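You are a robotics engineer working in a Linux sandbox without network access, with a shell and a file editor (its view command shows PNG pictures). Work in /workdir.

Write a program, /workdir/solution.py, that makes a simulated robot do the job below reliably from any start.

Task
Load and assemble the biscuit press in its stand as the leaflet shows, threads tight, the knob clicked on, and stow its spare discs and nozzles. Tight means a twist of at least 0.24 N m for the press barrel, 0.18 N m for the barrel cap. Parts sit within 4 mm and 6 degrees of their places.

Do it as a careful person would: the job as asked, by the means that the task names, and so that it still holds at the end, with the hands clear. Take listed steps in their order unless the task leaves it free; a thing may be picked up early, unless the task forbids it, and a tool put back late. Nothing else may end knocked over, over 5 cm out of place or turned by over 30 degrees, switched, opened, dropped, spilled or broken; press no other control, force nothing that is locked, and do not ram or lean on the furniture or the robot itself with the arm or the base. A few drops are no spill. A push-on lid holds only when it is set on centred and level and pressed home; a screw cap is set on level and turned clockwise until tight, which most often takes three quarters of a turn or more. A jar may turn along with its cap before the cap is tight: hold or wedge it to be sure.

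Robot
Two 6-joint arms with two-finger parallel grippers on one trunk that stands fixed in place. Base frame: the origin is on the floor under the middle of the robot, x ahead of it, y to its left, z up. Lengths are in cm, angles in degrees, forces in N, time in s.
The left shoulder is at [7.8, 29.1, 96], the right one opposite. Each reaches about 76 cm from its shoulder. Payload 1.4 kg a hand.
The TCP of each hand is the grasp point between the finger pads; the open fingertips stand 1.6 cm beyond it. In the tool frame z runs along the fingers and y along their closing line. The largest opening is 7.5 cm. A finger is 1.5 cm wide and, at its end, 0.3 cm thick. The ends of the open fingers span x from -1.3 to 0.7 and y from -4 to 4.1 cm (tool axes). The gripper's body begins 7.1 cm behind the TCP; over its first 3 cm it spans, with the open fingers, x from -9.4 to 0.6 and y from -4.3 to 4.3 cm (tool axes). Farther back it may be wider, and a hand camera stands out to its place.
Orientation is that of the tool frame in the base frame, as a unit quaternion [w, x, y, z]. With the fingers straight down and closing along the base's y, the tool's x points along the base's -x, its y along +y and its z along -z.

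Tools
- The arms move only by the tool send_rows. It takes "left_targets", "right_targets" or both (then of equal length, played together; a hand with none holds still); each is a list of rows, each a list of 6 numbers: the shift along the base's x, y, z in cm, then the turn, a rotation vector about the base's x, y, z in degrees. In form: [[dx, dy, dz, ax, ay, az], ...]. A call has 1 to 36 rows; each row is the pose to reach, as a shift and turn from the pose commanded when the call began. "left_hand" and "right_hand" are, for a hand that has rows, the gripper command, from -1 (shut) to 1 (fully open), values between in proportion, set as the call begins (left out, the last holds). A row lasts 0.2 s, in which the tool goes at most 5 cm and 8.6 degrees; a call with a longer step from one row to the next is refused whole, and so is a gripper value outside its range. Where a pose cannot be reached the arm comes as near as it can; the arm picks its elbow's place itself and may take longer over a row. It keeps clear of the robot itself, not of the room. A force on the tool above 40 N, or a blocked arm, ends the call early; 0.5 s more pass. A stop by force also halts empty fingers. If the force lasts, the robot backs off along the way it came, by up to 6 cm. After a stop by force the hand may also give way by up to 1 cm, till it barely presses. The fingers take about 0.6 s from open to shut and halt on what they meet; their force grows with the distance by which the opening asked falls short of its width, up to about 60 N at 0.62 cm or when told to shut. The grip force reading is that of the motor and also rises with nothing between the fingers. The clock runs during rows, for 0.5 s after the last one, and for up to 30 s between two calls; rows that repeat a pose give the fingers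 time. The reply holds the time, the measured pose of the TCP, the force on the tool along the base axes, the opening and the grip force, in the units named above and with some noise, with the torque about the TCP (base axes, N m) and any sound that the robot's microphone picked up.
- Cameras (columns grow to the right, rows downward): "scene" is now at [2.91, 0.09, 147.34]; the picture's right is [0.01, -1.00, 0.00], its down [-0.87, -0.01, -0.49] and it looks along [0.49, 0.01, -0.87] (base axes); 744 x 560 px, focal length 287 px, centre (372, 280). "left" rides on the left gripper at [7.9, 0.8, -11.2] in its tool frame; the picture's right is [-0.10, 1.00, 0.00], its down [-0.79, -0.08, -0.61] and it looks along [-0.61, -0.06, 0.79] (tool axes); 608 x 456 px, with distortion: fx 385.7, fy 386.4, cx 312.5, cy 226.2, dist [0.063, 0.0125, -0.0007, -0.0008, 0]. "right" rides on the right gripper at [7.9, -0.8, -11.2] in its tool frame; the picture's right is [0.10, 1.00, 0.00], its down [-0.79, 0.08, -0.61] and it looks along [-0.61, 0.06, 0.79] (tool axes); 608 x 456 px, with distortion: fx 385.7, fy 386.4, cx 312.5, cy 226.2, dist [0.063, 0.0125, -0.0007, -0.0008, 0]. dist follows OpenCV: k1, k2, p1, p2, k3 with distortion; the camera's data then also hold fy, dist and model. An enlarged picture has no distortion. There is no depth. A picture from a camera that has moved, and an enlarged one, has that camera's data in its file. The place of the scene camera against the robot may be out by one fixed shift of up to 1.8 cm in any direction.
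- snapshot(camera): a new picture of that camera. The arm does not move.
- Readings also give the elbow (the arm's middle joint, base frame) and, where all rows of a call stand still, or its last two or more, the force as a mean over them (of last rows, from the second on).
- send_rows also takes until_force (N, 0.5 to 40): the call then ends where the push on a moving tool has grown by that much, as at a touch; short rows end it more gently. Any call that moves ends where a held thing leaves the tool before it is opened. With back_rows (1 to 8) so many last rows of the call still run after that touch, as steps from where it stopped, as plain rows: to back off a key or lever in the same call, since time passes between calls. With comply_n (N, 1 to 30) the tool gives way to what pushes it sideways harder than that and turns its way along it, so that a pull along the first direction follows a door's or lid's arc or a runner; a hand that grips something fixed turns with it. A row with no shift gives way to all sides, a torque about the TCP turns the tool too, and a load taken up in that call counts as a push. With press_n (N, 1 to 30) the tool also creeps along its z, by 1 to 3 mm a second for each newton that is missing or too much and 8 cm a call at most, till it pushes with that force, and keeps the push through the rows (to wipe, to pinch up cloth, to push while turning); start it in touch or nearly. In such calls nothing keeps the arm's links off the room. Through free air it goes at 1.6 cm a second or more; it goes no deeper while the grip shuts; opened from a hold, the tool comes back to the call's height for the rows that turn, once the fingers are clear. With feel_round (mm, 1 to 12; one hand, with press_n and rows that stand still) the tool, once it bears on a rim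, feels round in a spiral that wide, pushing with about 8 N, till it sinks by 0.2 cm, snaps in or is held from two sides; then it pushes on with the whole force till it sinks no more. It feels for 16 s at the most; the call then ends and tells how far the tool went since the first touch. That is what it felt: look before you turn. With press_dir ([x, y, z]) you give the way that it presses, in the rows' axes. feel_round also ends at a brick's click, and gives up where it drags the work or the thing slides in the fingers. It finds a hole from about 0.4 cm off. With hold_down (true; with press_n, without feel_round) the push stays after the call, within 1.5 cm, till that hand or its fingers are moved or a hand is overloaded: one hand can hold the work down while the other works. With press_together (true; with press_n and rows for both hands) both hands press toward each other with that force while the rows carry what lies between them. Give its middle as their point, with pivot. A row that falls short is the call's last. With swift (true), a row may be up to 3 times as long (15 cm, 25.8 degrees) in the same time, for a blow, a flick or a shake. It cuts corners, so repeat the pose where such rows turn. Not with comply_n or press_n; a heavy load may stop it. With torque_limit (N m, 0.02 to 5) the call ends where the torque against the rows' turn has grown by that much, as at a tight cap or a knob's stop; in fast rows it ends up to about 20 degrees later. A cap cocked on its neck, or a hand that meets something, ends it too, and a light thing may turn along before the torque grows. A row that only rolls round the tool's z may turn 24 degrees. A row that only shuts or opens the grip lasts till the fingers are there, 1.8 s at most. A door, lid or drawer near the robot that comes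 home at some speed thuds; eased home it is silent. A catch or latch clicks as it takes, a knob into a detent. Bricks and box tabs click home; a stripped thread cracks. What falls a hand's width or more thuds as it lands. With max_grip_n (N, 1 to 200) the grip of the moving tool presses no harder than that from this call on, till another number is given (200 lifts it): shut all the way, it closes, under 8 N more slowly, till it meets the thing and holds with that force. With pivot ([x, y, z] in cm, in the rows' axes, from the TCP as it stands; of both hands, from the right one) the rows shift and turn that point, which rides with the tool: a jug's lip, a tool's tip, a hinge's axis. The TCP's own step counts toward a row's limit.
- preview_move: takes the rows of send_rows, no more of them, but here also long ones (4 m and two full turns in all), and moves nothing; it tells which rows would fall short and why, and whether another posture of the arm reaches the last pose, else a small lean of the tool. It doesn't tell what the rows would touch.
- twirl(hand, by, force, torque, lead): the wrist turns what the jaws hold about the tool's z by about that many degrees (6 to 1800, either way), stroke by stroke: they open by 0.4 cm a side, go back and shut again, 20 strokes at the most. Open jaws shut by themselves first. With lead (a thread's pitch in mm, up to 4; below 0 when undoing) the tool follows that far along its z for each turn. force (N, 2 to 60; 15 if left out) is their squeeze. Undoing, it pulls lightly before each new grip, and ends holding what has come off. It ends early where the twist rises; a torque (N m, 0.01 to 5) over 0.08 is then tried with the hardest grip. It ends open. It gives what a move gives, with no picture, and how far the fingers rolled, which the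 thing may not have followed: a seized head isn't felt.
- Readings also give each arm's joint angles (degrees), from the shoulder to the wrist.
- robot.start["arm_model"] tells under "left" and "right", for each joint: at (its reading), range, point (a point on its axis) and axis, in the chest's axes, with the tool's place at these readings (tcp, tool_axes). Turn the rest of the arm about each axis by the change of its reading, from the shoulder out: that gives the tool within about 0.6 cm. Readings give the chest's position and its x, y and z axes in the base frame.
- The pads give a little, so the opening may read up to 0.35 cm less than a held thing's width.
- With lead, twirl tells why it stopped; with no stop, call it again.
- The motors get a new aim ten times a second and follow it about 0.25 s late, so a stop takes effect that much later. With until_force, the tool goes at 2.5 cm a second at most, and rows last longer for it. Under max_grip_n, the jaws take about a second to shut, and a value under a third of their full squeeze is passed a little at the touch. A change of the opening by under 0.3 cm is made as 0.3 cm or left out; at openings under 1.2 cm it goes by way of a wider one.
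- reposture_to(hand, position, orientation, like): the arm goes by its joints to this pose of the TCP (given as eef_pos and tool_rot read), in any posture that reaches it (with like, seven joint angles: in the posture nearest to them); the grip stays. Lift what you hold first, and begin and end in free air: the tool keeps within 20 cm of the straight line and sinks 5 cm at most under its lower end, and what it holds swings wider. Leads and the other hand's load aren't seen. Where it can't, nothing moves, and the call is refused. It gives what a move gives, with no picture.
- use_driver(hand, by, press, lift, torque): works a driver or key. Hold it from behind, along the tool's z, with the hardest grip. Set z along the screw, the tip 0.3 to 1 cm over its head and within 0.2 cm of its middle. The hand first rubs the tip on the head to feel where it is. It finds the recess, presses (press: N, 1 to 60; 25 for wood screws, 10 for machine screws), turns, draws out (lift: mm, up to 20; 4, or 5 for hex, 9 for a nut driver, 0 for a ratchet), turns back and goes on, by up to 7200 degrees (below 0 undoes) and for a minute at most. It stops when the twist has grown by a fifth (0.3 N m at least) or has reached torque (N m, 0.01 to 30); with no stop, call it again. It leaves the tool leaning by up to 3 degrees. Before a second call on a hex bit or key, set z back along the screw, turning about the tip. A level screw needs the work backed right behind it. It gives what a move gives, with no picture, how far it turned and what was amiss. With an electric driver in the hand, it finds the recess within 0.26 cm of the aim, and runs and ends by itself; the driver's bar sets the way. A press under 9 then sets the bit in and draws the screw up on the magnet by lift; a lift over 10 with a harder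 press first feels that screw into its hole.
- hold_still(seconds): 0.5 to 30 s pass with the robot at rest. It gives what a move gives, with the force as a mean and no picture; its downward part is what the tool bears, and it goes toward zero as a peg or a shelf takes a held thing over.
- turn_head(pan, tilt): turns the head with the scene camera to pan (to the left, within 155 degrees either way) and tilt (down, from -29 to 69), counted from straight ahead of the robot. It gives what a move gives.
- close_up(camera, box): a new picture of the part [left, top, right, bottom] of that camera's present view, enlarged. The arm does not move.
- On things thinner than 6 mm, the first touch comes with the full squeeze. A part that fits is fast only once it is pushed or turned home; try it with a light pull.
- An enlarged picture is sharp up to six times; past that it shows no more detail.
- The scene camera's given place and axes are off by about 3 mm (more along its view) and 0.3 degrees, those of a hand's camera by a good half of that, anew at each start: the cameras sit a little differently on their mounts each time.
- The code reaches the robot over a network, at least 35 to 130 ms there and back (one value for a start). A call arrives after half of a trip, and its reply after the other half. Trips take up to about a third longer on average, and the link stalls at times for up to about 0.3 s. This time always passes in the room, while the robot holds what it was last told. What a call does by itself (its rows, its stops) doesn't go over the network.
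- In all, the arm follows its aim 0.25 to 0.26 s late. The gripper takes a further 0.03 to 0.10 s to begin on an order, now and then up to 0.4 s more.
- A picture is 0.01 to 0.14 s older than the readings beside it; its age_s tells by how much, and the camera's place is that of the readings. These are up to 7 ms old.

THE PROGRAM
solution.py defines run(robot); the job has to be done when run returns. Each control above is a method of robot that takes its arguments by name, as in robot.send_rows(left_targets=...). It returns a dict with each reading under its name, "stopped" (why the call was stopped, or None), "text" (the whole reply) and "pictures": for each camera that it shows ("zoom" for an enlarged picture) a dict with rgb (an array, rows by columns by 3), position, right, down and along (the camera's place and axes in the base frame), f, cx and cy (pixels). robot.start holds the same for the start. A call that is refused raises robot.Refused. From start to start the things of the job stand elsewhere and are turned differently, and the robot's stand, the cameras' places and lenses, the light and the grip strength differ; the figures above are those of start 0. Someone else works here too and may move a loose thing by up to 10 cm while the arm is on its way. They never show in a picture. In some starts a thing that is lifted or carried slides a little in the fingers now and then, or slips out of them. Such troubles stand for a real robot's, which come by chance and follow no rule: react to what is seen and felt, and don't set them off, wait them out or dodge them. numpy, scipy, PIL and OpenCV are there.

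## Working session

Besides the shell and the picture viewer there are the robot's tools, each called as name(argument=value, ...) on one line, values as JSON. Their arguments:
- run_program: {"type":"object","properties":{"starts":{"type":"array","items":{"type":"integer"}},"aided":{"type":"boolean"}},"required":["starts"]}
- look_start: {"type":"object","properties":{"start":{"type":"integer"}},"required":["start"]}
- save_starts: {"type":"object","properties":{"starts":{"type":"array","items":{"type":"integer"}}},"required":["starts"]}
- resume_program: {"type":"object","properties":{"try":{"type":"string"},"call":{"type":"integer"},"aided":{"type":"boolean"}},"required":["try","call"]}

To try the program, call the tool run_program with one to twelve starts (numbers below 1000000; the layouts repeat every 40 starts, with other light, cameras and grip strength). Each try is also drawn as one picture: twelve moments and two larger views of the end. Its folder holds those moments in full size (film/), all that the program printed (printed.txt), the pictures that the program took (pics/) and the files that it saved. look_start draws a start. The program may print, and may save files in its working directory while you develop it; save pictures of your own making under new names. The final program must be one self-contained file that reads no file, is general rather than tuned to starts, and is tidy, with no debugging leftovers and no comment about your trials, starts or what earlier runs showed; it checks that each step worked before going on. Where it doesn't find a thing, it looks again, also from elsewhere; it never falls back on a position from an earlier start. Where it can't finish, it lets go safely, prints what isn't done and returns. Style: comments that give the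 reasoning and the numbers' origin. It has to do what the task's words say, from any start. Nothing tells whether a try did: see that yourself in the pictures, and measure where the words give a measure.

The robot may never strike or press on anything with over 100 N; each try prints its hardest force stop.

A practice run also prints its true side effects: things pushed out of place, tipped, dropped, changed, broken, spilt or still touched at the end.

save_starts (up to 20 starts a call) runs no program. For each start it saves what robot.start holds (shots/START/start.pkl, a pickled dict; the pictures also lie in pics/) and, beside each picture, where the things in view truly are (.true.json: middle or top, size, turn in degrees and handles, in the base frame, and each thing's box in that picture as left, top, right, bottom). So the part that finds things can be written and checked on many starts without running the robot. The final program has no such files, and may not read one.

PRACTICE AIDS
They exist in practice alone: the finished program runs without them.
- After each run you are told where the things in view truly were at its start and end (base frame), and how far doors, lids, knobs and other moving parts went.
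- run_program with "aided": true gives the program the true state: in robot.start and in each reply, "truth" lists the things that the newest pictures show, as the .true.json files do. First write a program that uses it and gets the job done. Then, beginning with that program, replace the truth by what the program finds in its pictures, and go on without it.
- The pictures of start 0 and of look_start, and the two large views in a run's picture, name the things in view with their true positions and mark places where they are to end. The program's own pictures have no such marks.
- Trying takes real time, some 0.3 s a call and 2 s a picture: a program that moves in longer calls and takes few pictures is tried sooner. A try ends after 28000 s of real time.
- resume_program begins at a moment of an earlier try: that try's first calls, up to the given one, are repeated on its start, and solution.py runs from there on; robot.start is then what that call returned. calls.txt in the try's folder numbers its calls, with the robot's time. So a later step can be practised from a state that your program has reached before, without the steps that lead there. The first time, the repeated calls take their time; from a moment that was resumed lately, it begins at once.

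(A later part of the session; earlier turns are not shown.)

```bash
cd /workdir; cat src/j_job.py
```

```text
# ---------------------------------------------------------------------------
# The job.
# ---------------------------------------------------------------------------

PUSH = 12.0     # N. The loose stand turns along at 0.2 N m; pushed down like this it holds 0.7 N m.
STRIDE = 10.0   # degrees between two looks at the twist, which grows by 0.04 N m a degree once a thread is home


class Step:
    """One picture of the leaflet. seat: the part's place in the stand's frame; short: how far above that the
    hand ends its way down; entry: how much higher again the part is clear of what it goes into;
    twist: what a thread is tightened to, in N m."""

    def __init__(self, name, seat, short, entry, receiver=None, twist=0.0, click=False, rim=None, slack=0.4):
        self.name, self.seat, self.short, self.entry = name, seat, short, entry
        self.receiver, self.twist, self.click, self.rim, self.slack = receiver, twist, click, rim or entry, slack
        self.set_on = lifted(seat, short) if twist or click else seat       # where it rests before it is made fast


STEPS = [
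    Step("ring", pose((*SOCKET, BOARD)), 0, 0.6, slack=0.3),
    Step("red disc", pose((*SOCKET, 2.6)), 1.4, 0, "ring"),
    Step("barrel", pose((*SOCKET, 3.0)), 0.6, 0.2, "ring", twist=0.48),
    Step("dough", pose((*SOCKET, 3.0)), 8.0, 2.0, "barrel", slack=0.8),
    Step("plunger", pose((*SOCKET, 8.0)), 0, 5.0, "barrel", slack=2),
    Step("cap", pose((*SOCKET, 12.05)), 0.6, 4.55, "plunger", twist=0.36, rim=3.4, slack=0.8),
    Step("knob", pose((*SOCKET, 16.05)), 0.3, 0.85, "plunger", click=True, slack=0.45),
    Step("blue disc", on_edge(*SLOTS[0], BOARD), 0, 1.6, slack=1),
    Step("yellow disc", on_edge(*SLOTS[1], BOARD), 0, 1.6, slack=1),
    Step("first nozzle", pose((*PEGS[0], BOARD)), 0, 1.2),
    Step("second nozzle", pose((*PEGS[1], BOARD)), 0, 1.2)]


def clockwise(T, degrees):
    return T @ upright((0, 0, 0), -np.asarray(degrees, float))


class Job(Handler):
    def turning_range(self, part, at):
        """The arm, the grip at the start of a stroke and the stroke's length with which a part is best turned."""
        grips, costs, _ = rim_grips(part, 30)
        costs = costs + (angle_from_down(grips[:, :3, 2]) / 31) ** 2       # a tilted hand has to swing round as it turns
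        turns, options = np.arange(0, 360, STRIDE), []
        for arm in self.arms:
            each = self.grip_costs(arm, clockwise(at, turns), grips, part.width + 1.2, HOVER, self.room.bodies(part))
            for count in range(3, 19):
                total = costs + np.mean([np.roll(each, -k, 0) for k in range(count + 1)], axis=0) + 30 / count
                first, grip = np.unravel_index(total.argmin(), total.shape)
                options.append((total.min(), arm, clockwise(pose(), turns[first]) @ grips[grip], count * STRIDE))
        cost, *choice = min(options, key=lambda option: option[0])
        if not np.isfinite(cost):
            raise Failure(f"no hand has room to turn the {part.name}")
        return choice

    def stroke(self, arm, at, grip, length, twist, idle, felt):
        """Turns what the hand grips by up to length degrees, pushing down: in one go while the thread runs free,
        then bit by bit. idle collects what the twist reads on a free thread. Returns the angle and the twist at the end."""
        turned, stopped = 0.0, False
        while turned < length and felt < twist:
            further = min(turned + (STRIDE / 4 if felt > 0.12 else STRIDE if stopped or felt > 0.06 else length), length)
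            path = arm.solve(clockwise(at, np.linspace(turned, further, max(int((further - turned) / 5), 3) + 1)) @ grip)
            try:
                arm.bear_down(path, PUSH, **{"torque_limit": 0.3} if further - turned > STRIDE else {})
            except Stopped:
                if further - turned <= STRIDE:
                    raise
                turned, stopped = max(-wrap(heading((inv(at) @ arm.tool() @ inv(grip))[:3, 0]) + 90) + 90, 0), True
                continue
            turned, stopped, reading = further, False, arm.read("moment")[2]
            felt = reading - np.median(idle)
            if felt < 0.12:
                idle.append(reading)
        return turned, felt

    def screw(self, step, part):
        """Turns a part that sits on its thread until it is tight, taking a new grip for each stroke."""
        def place():
            return self.stand.pose @ lifted(step.seat, step.short / 2)
        part.seat = lifted(step.seat, step.short / 2)
        arm, grip, length = self.turning_range(part, place())
        arm.set_fingers(part.width + 1.2)
        self.bring(arm, lifted(place() @ grip, HOVER))
        self.sight_work(arm, part)
        arm.settle(lifted(place() @ grip, 2), tolerance=(0.15, 0.4))
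        arm.line(place() @ grip, 0.6)
        total, idle, felt = 0.0, [0.07], 0.0
        while felt < step.twist:
            if total > 1800:
                raise Failure(f"the {part.name} does not take its thread")
            if total:
                arm.follow(arm.solve(clockwise(place(), np.linspace(length, 0, int(length / 7) + 2)[1:]) @ grip))
            self.sight_work(arm, part)
            arm.settle(place() @ grip, tolerance=(0.1, 0.2))
            arm.set_fingers(0, 45)
            turned, felt = self.stroke(arm, place(), grip, length, step.twist, idle, felt)
            total += turned
            arm.play([arm.rest(arm.joints)] * 2)
            arm.set_fingers(part.width + 1.2, 45)
        arm.line(lifted(arm.tool(), HOVER), 0.8)
        self.check(arm, part, step.seat)

    def side_grips(self, back=0.0, up=0.0):
        """Tool poses all round the rod, in the 2.5 cm between cap and knob, with the fingers' slanted edges
        flat on the cap and their upper corners 0.65 cm past the rod's axis; or so far back and up from there."""
        cap, R = self.parts["cap"], about(2, np.arange(0, 360, 5)) @ about(1, 54) @ DOWN
        return pose(cap.pose[:3, 3] + Z * (cap.height + up) - R @ (-0.69, 0, 1.6) - (0.15 + back) * unit(R[:, :, 2] * (1, 1, 0)), R)

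    def pushes(self, up):
        """Tool poses, leaning by up to 45 degrees, with the lowest corner of the shut fingertips so far above the knob."""
        knob = self.parts["knob"]
        leans = [(a, b, 0) for a in range(-45, 46, 15) for b in range(-45, 46, 15) if np.hypot(a, b) <= 45]
        R = (about(2, np.arange(0, 360, 15))[:, None] @ rot(leans) @ DOWN).reshape(-1, 3, 3)
        corners = np.array([R @ (x, 0, 1.6) for x in (-0.69, 0.68)])
        return pose(apply(knob.pose, Z * knob.height) + up * Z - corners[corners[..., 2].argmin(0), np.arange(len(R))], R)

    def share_out(self):
        """Which arm holds the rod with which side grip, and which pushes the knob with which push."""
        room, options = self.room, []
        others = room.bodies(*(self.parts[name] for name in ("cap", "plunger", "knob")))
        for holder, pusher in (self.arms, self.arms[::-1]):
            holds = sum(room.cost(holder, T, hand_balls(3), others, 2) for T in (self.side_grips(), self.side_grips(4, 1.5)))
            for grip in np.flatnonzero(np.isfinite(holds))[::2]:
                room.busy = {holder: arm_balls(holder, holder.solve(self.side_grips()[grip, None]), hand_balls(0.7))}
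                costs = sum(room.cost(pusher, self.pushes(up), hand_balls(0), room.bodies(self.parts["knob"]), 4) for up in (0, 3))
                fine = np.isfinite(costs)
                costs[fine] += [holds[grip] + (angle_from_down(T[:3, 2]) / 25) ** 2 + (25 / pusher.hardest_push(pusher.solve(T))) ** 8
                                for T in self.pushes(0)[fine]]
                options.append((costs.min(), holder, grip, pusher, costs.argmin()))
        room.busy = {}
        cost, *choice = min(options, key=lambda option: option[0], default=[np.inf])
        if not np.isfinite(cost):
            raise Failure("the hands cannot both get at the knob")
        return choice

    def clamp_rod(self, arm, grip):
        """Pinches the rod with the fingers resting on the cap. A push on the knob then goes into the cap, not the dough."""
        arm.set_fingers(3)
        self.bring(arm, self.side_grips(4, 1.5)[grip])
        for opening, back, up in ((3, 2.5, 0.5), (3, 0, 0.4), (1.5, 0, 0.3)):
            arm.set_fingers(opening)
            picture = self.picture(arm.name)
            self.sight_stand(arm, picture)
            self.sight(arm, picture, self.parts["cap"], spread(0.05, 0.3), 0.4)
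            arm.settle(self.side_grips(back, up)[grip], tolerance=(0.1, 0.2))
        self.lower(arm, self.side_grips(0, -0.15)[grip])
        arm.set_fingers(0)
        if arm.opening < 0.3:
            raise Failure("the fingers missed the rod")

    def push_knob(self, arm, push):
        """Pushes on the knob with the shut fingertips, harder and harder. Tells whether it was heard to snap on."""
        arm.set_fingers(0, 20)
        self.bring(arm, self.pushes(3)[push])
        self.sight_work(arm, self.parts["knob"])
        arm.settle(self.pushes(1)[push], tolerance=(0.15, 0.3))
        self.lower(arm, self.pushes(-0.3)[push])
        q = arm.joints
        forces = np.linspace(8, min(arm.hardest_push(q), 34), 7)        # it takes about 19 N
        snapped = any("snap" in arm.bear_down([q, q], force)["text"] for force in forces)
        arm.play([arm.rest(q)] * 2)
        return snapped

    def click_on(self):
        holder, grip, pusher, push = self.share_out()
        try:
            self.clamp_rod(holder, grip)
            self.room.busy[holder] = arm_balls(holder, holder.joints[None], hand_balls(holder.opening))
            snapped = self.push_knob(pusher, push)
        finally:
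            self.back_off(pusher)
            self.park(pusher)
            self.room.busy = {}
            if norm(step_between(holder.tool(), self.side_grips()[grip])[:3]) < 4:      # it has to come out sideways
                holder.set_fingers(3)
                holder.line(lifted(holder.tool(), 0.4))
                holder.line(self.side_grips(4, 1.5)[grip], 0.8)
        if not snapped:
            raise Failure("the knob did not snap on")

    def take(self, step, part):
        """Picks a part up in a grip that suits its place, if need be after moving it to a better spot."""
        for _ in range(3):
            target, lying_down = self.stand.pose @ lifted(step.seat, step.short + 0.4 * (step.entry == 0)), 45 < part.tilt < 135
            if step.seat[2, 2] < 0.5:       # the pads square up a disc best by its faces
                choices = [face_grips(part)] * int(lying_down) + [rim_grips(part, 135)]
            else:                           # a barrel that is held askew can't be set on its thread level enough
                choices = [] if lying_down and part.name == "barrel" else [rim_grips(part, 45)]
            for choice in choices:
                grasp = self.plan(part, part.pose, [target], step.entry + HOVER, choice)
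                if grasp:
                    self.pick(part, grasp)
                    return grasp, inv(target) @ grasp.target
            self.stage(part, target, step.entry + HOVER)
        raise Failure(f"no hand can take the {part.name} to its place")

    def insert(self, arm, step, goal):
        """Lowers the load into its place; where it sticks, it is lifted out and aimed anew."""
        for hop in (0.08, 0.11, 0.14):
            target = self.aim(arm, goal, step.entry + 0.8, self.parts.get(step.receiver))
            left = self.lower(arm, target @ inv(arm.hold), step.rim, hop)
            if left < step.slack:
                return target
            arm.line(lifted(arm.tool(), step.entry + 1.5 - left), 0.5)
        raise Failure(f"the {step.name} does not go in")

    def set_on_thread(self, arm, goal):
        """Lowers the barrel until its thread catches. That happens a mere 0.2 cm below the ring's rim, too little
        to go by. A light pull tells for sure, for the ring then comes along."""
        ring = self.parts["ring"]

        def look():
            picture = self.picture(arm.name)
            self.sight_stand(arm, picture)
            self.sight_load(arm, picture)
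            return Fit(picture, ring, spread((0.07, 0.07, 0.4), 0.3), neighbours(picture, ring, self.in_view(arm))).slide(0.3).refine().state[8]

        goal = inv(self.stand.pose) @ self.aim(arm, goal, 1.3, ring)
        at_rest = look()
        for hop in range(10):
            target = pose(spiral(hop, 0.07)) @ self.stand.pose @ goal
            arm.settle(lifted(target, 0.7 if hop else 1.3) @ inv(arm.hold), arm.hold[:3, 3], (0.08, 0.3))
            self.lower(arm, lifted(target, -1) @ inv(arm.hold))
            touching = arm.joints
            arm.settle(lifted(arm.tool(), 0.5), arm.hold[:3, 3], (0.3, 0.1))        # the socket is 0.6 cm deep
            if look() > at_rest + 0.2:
                self.lower(arm, lifted(arm.tool(touching), -0.2))
                return
            # The camera tells best in which direction the barrel's foot lies; the touch tells how far off.
            sight, tool = arm.hold[:3, 3] - arm.mount[:3, 3], arm.tool(touching)
            arm.hold = pose(sight * (target[2, 3] + 0.2 - (tool @ arm.hold)[2, 3]) / (tool[2, :3] @ sight)) @ arm.hold
        raise Failure("the barrel does not find its thread")

    def put(self, step):
        part = self.parts[step.name]
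        if part.name == "red disc" and norm(part.middle - self.parts["ring"].middle) < 1.5:
            return self.check(self.nudge(part), part, step.seat)
        grasp, turn = self.take(step, part)
        arm, goal = grasp.arm, lifted(step.seat, step.short) @ turn
        if part.name == "barrel":
            self.set_on_thread(arm, goal)
        elif part.name == "red disc":       # it is dropped in, with the lower corners of the fingertips just above the rim
            target = self.insert(arm, step, lifted(goal, 0.69 * abs(grasp.grip[2, 0]) + 0.05))
            arm.settle(target @ inv(arm.hold), arm.hold[:3, 3], (0.05, 0.3))
        else:
            self.insert(arm, step, goal)
        self.release(arm, grasp.width + 0.8, HOVER)
        self.check(arm, part, step.set_on @ turn)

    def sight_dropped(self, arm, picture, disc):
        """The pose of a disc dropped into the ring: flat, or hanging with one edge on the rim and the other in the hole.
        Deep shade blurs its edges there, so it is the red area that decides."""
        ring, view = self.parts["ring"], inv(picture.pose)
        others = [body for body in neighbours(picture, ring, self.in_view(arm)) if body is not disc]
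        at = Fit(picture, ring, spread(0.1, 0.3), others).slide(0.4).refine().pose
        outline = picture.pixel(apply(at, ring.corners))
        grid = np.stack(np.meshgrid(*np.linspace(outline.min(0), outline.max(0), 60).T), -1)
        red = cv2.morphologyEx((sample(picture.likeness("red"), grid) > 0.6).astype(np.uint8), cv2.MORPH_OPEN, np.ones((3, 3), np.uint8))
        if not red.any():
            return None
        red, rays = cv2.fillConvexPoly(red, cv2.convexHull(cv2.findNonZero(red)), 1).ravel() > 0, picture.rays(grid)
        behind = cast([(ring.solids, view @ at)] + [(body.solids, view @ body.pose) for body in others], rays)[0]

        def overlap(T):
            shown = cast([(disc.solids, view @ T)], rays)[0] < behind
            return (shown & red).sum() / (shown | red).sum()
        flat = [pose((shift, 0, 0.4)) for shift in (0, 0.08)]
        hanging = [pose((shift, 0, 1.1), about(1, -21)) @ pose(-0.2 * Z) for shift in (0.15, 0.35)]
        best = max((at @ upright((0, 0, 0), a) @ T for a in range(0, 360, 30) for T in flat + hanging), key=overlap)
        return best if overlap(best) > 0.75 else None

    def sight_seated(self, arm, picture, part):
        """Fits a part in its seat and returns its pose, or None if it is not seen there."""
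        if part.name == "red disc":
            return self.sight_dropped(arm, picture, part)
        if part.name == "dough":        # the barrel's wall blurs its edges, but its colour shows through
            others = [body for body in neighbours(picture, part, self.in_view(arm)) if body is not self.parts["barrel"]]
            veiled = Fit(picture, Body([turned("veiled", 2.2, part.height, 1.6)], pose(part.middle - Z * part.height / 2)), EXACT, others)
            return part.pose if veiled.colour_share(0) > 0.65 else None
        lean = 1.5 if part.name in ("plunger", "knob") else 5       # the barrel and the rod leave these little play
        return part.pose if self.sight(arm, picture, part, spread(0.25, lean), 0.6) else None

    def check(self, arm, part, seat):
        """Makes sure that a part sits within 4 mm and 6 degrees of a seat; what one look doubts, two more decide."""
        part.seat, seen = seat, None
        self.move_with_stand()
        self.bring(arm, self.look_out(arm, arm.tool(), seat, part))
        for picture in chain([self.picture(arm.name)], self.views(arm, part.middle, 24, 2)):
            if not self.sight_stand(arm, picture):
                continue
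            expected, found = part.pose, self.sight_seated(arm, picture, part)
            self.move_with_stand()
            if found is not None:
                seen, off = found, inv(expected) @ found
                lean = angle(off[:3, 2], Z)
                if norm((apply(found, Z * part.grip) - apply(expected, Z * part.grip))) < 0.4 and min(lean, 180 - lean if part.two_sided else lean) < 6:
                    return
        part.seat, part.pose, part.done = None, seen, False
        raise Failure(f"the {part.name} is not seen in its place")

    def nudge(self, disc):
        """Pushes a disc that hangs on the ring's rim into the ring, by closing the fingers just above that rim."""
        ring = self.parts["ring"]
        R = about(2, heading(disc.pose[:3, 2]) + np.array([[90], [-90]])) @ about(1, np.arange(-30, 31, 10)) @ DOWN

        def tools(up):
            return pose(apply(ring.pose, Z * ring.height) + (up + 0.69 * np.abs(R[..., 2, :1])) * Z - R @ TIP, R).reshape(-1, 4, 4)
        costs = np.array([self.room.cost(arm, tools(0.1), hand_balls(6.4), self.room.bodies(disc, ring)) for arm in self.arms])
        side, k = np.unravel_index((costs + (angle_from_down(tools(0)[:, :3, 2]) / 22) ** 2).argmin(), costs.shape)
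        arm = self.arms[side]
        arm.set_fingers(6.4)
        self.bring(arm, tools(HOVER)[k])
        for up in (1.5, 0.1):
            self.sight_work(arm, ring)
            arm.settle(tools(up)[k], tolerance=(0.1, 0.1))
        arm.set_fingers(3.4, 10)
        arm.set_fingers(6.4, 10)
        arm.line(tools(HOVER)[k], 0.8)
        return arm

    def back_off(self, arm):
        """Lifts a hand until it is clear of all things."""
        for _ in range(4):
            if self.room.clearance(arm, arm.joints[None], self.balls(arm), self.room.bodies())[0] < 2:
                arm.line(drawn_up(arm.tool(), 2), 0.8)

    def free_hands(self):
        """Puts back what a hand still holds, lets go of all else, and lifts the hands clear."""
        for arm in self.arms:
            arm.play([arm.rest(arm.joints)] * 4)
            part = arm.load
            if part and arm.opening > arm.held_width / 2:
                self.back_off(arm)
                self.set_down(arm, arm.taken_from)
            elif part:
                arm.load, part.held, part.pose = None, False, None
            elif arm.read("finger_force") > 2:
                arm.set_fingers(min(arm.opening + 1.5, FULL_OPENING))
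            self.back_off(arm)

    def recover(self, step):
        """After a mishap: frees the hands, and finds out anew where the parts of this step are."""
        part, holder = self.parts[step.name], max(self.arms, key=lambda arm: norm(arm.joints - PARKED))
        self.free_hands()
        self.look_round()
        if part.pose is None or norm((part.pose - self.stand.pose @ step.seat)[:2, 3]) < 4:
            with suppress(Failure):
                self.check(holder, part, step.set_on if part.seat is None else part.seat)
        receiver = self.parts[STEPS[STEPS.index(step) - 1].name]        # the one part that no later one hides or locks in
        if part.seat is None and receiver.name == step.receiver and receiver.seat is not None:
            with suppress(Failure):
                self.check(holder, receiver, receiver.seat)

    def carry_out(self, step):
        part = self.parts[step.name]
        self.find_missing()     # all of them, for the arms can keep clear only of what is known
        if part.pose is None:
            raise Failure(f"the {part.name} is nowhere to be seen")
        if part.seat is None:
            self.put(step)
        if step.twist:
            self.screw(step, part)
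        if step.click:
            self.click_on()
        part.done = True

    def to_do(self):
        return [step for step in STEPS if not self.parts[step.name].done]

    def work(self):
        """Does the leaflet's first open step, again and again, until none is left or one keeps going wrong."""
        mishaps, failed = Counter(), None
        while self.to_do():
            try:
                if failed:
                    self.recover(failed)
                failed = None
                self.carry_out(self.to_do()[0])
            except Failure as failure:
                failed = failed or self.to_do()[0]
                mishaps[failed] += 1
                print(f"At the {failed.name}: {failure}.")
                if mishaps[failed] == 6:
                    return


def run(robot):
    job = Job(robot)
    for task in (job.survey, job.work):
        try:
            task()
        except Failure as failure:
            print(f"Stopped because {failure}.")
            break
    try:
        job.free_hands()
        for arm in job.arms:
            job.park(arm)
    except Failure as failure:
        print(f"The hands are not clear: {failure}.")
    print(f"Not done: {', '.join(step.name for step in job.to_do())}." if job.to_do() else "The press is assembled.")
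```

```bash
cd /workdir; cat dev/dbg.py dev/exp11.py dev/mk.sh dev/log.sh dev/ed.py
```

```text
# ---- development wrappers ----
import pickle,time,os,traceback,sys,glob
exec(open('/workdir/dev/draw.py').read())
np.set_printoptions(precision=2,suppress=True,linewidth=200)
LOGF=open('dbg.txt','w'); CALLS=[0]; W=[None]; FITS=[]; TIMES={}; T0=time.time()
_print=print
def dbg(*a): _print(f'[{CALLS[0]}]',*a,file=LOGF,flush=True)
_call=Link.call
def call(self,control,**k):
    t0=time.time(); r=_call(self,control,**k); TIMES[control]=TIMES.get(control,np.zeros(2))+(1,time.time()-t0)
    if control!='preview_move': CALLS[0]+=1
    if r.get('stopped') or 'sound' in r.get('text','').lower() or 'hear' in r.get('text','').lower(): dbg('TEXT',control,r.get('stopped'),[l for l in r['text'].split('\n') if not l.startswith(('left_','right_','chest','head','t:'))])
    return r
Link.call=call
def wrapfit(name):
    f=getattr(World,name)
    def g(self,arm,picture,*a,**k):
        del FITS[:]; n=0; r=f(self,arm,picture,*a,**k)
        ft=max(FITS[n:],key=lambda x:x.score) if FITS[n:] else None
        if ft is not None:
            dbg(' ',name,getattr(ft.body,'name','?'),r,f'sc {ft.score:.2f} col {ft.colour_share(0):.2f} seen {ft.seen:.0f} cam',ft.state[:6],'body',ft.state[6:])
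            if name!='sight_fingers':
                cv2.imwrite(f'ov/{CALLS[0]:04d}.png',np.asarray(picture.shot['rgb'])[...,::-1])
                pickle.dump(dict(shot={k:v for k,v in picture.shot.items() if k!='rgb'},hue=self.hues[arm.name],start=ft.start,prior=ft.prior,state=ft.state,score=ft.score,truth=self.link.reading.get('truth'),stand=self.stand.pose,result=(r,ft.body.pose),name=ft.body.name,held=ft.body.held,opening=arm.opening,
                    others=[(getattr(b,'name','hand'),b.pose,b.held) for b in ft.others]),open(f"ov/{CALLS[0]:04d}_{len(picture.__dict__.get('dbgfits',[]))}.pkl",'wb'))
            picture.__dict__.setdefault('dbgfits',[]).append(ft)
            cv2.imwrite(f'ov/{CALLS[0]:04d}_{arm.name[0]}.jpg',overlay(picture.dbgfits,1.5,crop=False)[...,::-1])
        del FITS[:]
        return r
    setattr(World,name,g)
os.makedirs('ov',exist_ok=True)
_refine=Fit.refine
def refine(self):
    _refine(self); FITS.append(self); del FITS[:-40]; return self
Fit.refine=refine
wrapfit('sight'); wrapfit('sight_fingers'); wrapfit('sight_load')
VERB=[False]; JV=[False]; FOL=open('follows.pkl','wb')
_follow=Arm.follow
def follow(self,path,*a,**k):
    q0=self.joints; d0=self.drag.copy(); r=_follow(self,path,*a,**k)
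    pickle.dump(dict(c=CALLS[0],arm=self.name,q0=q0,path=np.array(path),q=self.joints,drag=d0,F=self.read('contact_force'),load=self.load.name if self.load else None),FOL); FOL.flush()
    if VERB[0]: dbg('   follow at',(self.tool()@self.hold)[:3,3] if self.load else apply(self.tool(),TIP),'miss',step_between(self.tool(),self.tool(path[-1])),'F',self.read('contact_force'))
    if JV[0]: dbg('   J want',path[-1]-q0,'miss',path[-1]-self.joints,'drag',self.drag[0],self.drag[1])
    return r
Arm.follow=follow
_settle=Arm.settle
def settle(self,T,point=TIP,*a,**k):
    c=CALLS[0]; _settle(self,T,point,*a,**k); dbg('  settle',CALLS[0]-c,'calls, miss',apply(T,point)-apply(self.tool(),point),step_between(self.tool(),T)[3:])
Arm.settle=settle
_sf=Arm.set_fingers
def sf(self,o,*a,**k):
    _sf(self,o,*a,**k); dbg('  fingers',o,'->',self.opening,self.read('finger_force'))
Arm.set_fingers=sf
def save(w,tag):
    st=dict(calls=CALLS[0],hues=w.hues,room={k:v for k,v in w.room.__dict__.items() if k not in('parts','busy')},overview=(w.overview.shot,w.overview.table_hue),
        parts={n:{k:(v.name if k=='carrier' and v else v) for k,v in p.__dict__.items() if k in('pose','seat','held','carrier','laid_out','done','not_at')} for n,p in w.parts.items()},
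        arms=[{k:(v.name if k=='load' and v else v) for k,v in a.__dict__.items() if k!='link'} for a in w.arms],
        extra={k:v for k,v in w.__dict__.items() if isinstance(v,(int,float,set,bool,np.ndarray))})
    pickle.dump(st,open(f'state_{CALLS[0]}.pkl','wb')); dbg('SAVED',tag)
def restore(cls,robot,path):
    st=pickle.load(open(path,'rb'))
    pics=robot.start.get('pictures',{})
    for n in('left','right'): pics.setdefault(n,st['overview'][0])
    robot.start['pictures']=pics
    for k,v in (('chest position',[0.02,-0.02,96.0]),): robot.start.setdefault(k,v)
    w=cls(robot); w.hues=st['hues']; w.room.__dict__.update(st['room']); w.overview=Picture(*st['overview']); CALLS[0]=st['calls']; w.__dict__.update(st['extra'])
    for n,d in st['parts'].items(): w.parts[n].__dict__.update(d); w.parts[n].carrier=w.parts.get(d.get('carrier'))
    for a,d in zip(w.arms,st['arms']):
        a.__dict__.update(d); a.load=w.parts[d['load']] if d['load'] else None
    return w

def begin(cls,robot):
    if robot.start['t']>0:
        path=open('/workdir/dev/resume.txt').read().strip(); return restore(cls,robot,glob.glob('/workdir/runs/'+path)[0])
    w=cls(robot); w.survey(); dbg({n:(p.middle.round(1).tolist() if p.pose is not None else None) for n,p in w.parts.items()}); save(w,'survey'); return w
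def tr(r,names):
    return ' '.join(f"{t['name'][-6:]}{t['centre']}y{t['yaw']:.0f}t{t['tilt']}" for t in r.get('truth',[]) if any(n in t['name'] for n in names))
def wraplog(cls,name,verb=False,show=lambda r:r):
    f=getattr(cls,name)
    def g(self,*a,**k):
        old=VERB[0]; VERB[0]=verb or old; t=time.process_time()
        try: r=f(self,*a,**k)
        finally: VERB[0]=old
        dbg(name,show(r),f'{time.process_time()-t:.1f}s'); return r
    setattr(cls,name,g)
wraplog(Handler,'lower',True); wraplog(Job,'stroke'); wraplog(Job,'turning_range',show=lambda r:(r[0].name,angle(r[1][:3,2],-Z),r[2]))
wraplog(Job,'take',show=lambda r:(r[0].arm.name,round(r[0].cost,1),'tilt',angle((r[0].target@r[0].grip)[:3,2],-Z).round()))
_bd=Arm.bear_down
def bd(self,path,force,**k):
    r=_bd(self,path,force,**k); dbg('   bear',force,'z',self.tool()[2,3].round(2),'lag',(path[-1]-self.joints)[5].round(2),'F',self.read('contact_force'),'M',self.read('moment')); return r
Arm.bear_down=bd
def print(*a): _print(*a); dbg('PRINT',*a)
wraplog(World,'look_round',show=lambda r:{n[:6]:(p.middle.round().astype(int).tolist() if p.pose is not None else None) for n,p in W[0].parts.items() if p.seat is None}); wraplog(World,'find_missing',show=lambda r:[p.name for p in W[0].missing()]); wraplog(Job,'push_knob')
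_co=Job.carry_out
def co(self,step):
    _co(self,step)
    dbg('DONE',step.name,f"t={self.link.reading['t']:.0f}",tr(self.link.reading,[step.name.split()[-1]])); save(self,step.name)
Job.carry_out=co
_ss=Job.sight_seated
def ss(self,arm,picture,part):
    e=part.pose; del FITS[:]; r=_ss(self,arm,picture,part)
    if part.name in('dough','red disc'): cv2.imwrite(f'ov/{CALLS[0]:04d}.png',np.asarray(picture.shot['rgb'])[...,::-1])
    dbg('seated?',part.name,None if r is None else ((apply(r,Z*part.grip)-apply(e,Z*part.grip)),angle(e[:3,2],r[:3,2]).round(1)),np.array([f.score for f in FITS]) if FITS else ''); return r
Job.sight_seated=ss
_sot=Job.set_on_thread
def sot(self,arm,goal):
    global refine
    old=Fit.refine
    def rf(f):
        old(f)
        if getattr(f.body,'name','')=='ring' and abs(f.prior[8,8]-1/0.16)<0.01: dbg('ring look',f.state[6:9],f'sc {f.score:.2f}',tr(self.link.reading,['ring','barrel']))
        return f
    Fit.refine=rf
    try: return _sot(self,arm,goal)
    finally: Fit.refine=old
Job.set_on_thread=sot
_run=run; _Job=Job
def run(robot):
    global Job
    def make(robot):
        w=W[0]=begin(_Job,robot); w.survey=lambda:None; return w
    Job=make
    try: _run(robot)
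    except Exception: dbg(traceback.format_exc())
    dbg('TIMES',{k:v.round().tolist() for k,v in TIMES.items()},'cpu',round(time.process_time()),'wall',round(time.time()-T0))
    if W[0]:
        try:
            r=W[0].link.call('snapshot',camera='scene'); cv2.imwrite('end.png',np.asarray(W[0].enlarged(W[0].stand.middle+(4,0,0),(12,16)).shot['rgb'])[...,::-1])
        except Exception: pass
#!/bin/bash
# usage: mk.sh [dev file]  -> solution.py
cd /workdir; cat src/[a-z]_*.py > solution.py
for f in "$@"; do cat $f >> solution.py; done
python3 -c "compile(open('/workdir/solution.py').read(),'s','exec')"
#!/bin/bash
# log.sh RUN [from to] : brief or full dbg log
f=$(ls -d /workdir/runs/$(printf %03d $1)_*${S:+start$S} | head -1)/dbg.txt
if [ -z "$2" ]; then grep -v -e '   bear' -e 'follow at' -e '  sight' -e '  settle' -e '  fingers' -e ' J want' -e '^  File' -e '^    ' -e SAVED $f | sed 's/np.float64//g' | cut -c1-220
else awk -F'[][]' -v a=$2 -v b=$3 '($2>=a&&$2<=b)' $f | sed 's/np.float64//g; s/  */ /g' | cut -c1-200; fi
def sub(f,a,b,n=1):
    f=f if '/' in f else __import__('glob').glob(f'/workdir/src/{f}_*.py')[0]
    s=open(f).read(); assert s.count(a)>=1,(f,a); assert n==0 or s.count(a)==1,('many',f,a); open(f,'w').write(s.replace(a,b))
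def between(f,a,b,new):
    f=f if '/' in f else __import__('glob').glob(f'/workdir/src/{f}_*.py')[0]
    s=open(f).read(); i=s.index(a); j=s.index(b,i+1) if b else len(s); open(f,'w').write(s[:i]+new+s[j:])
```

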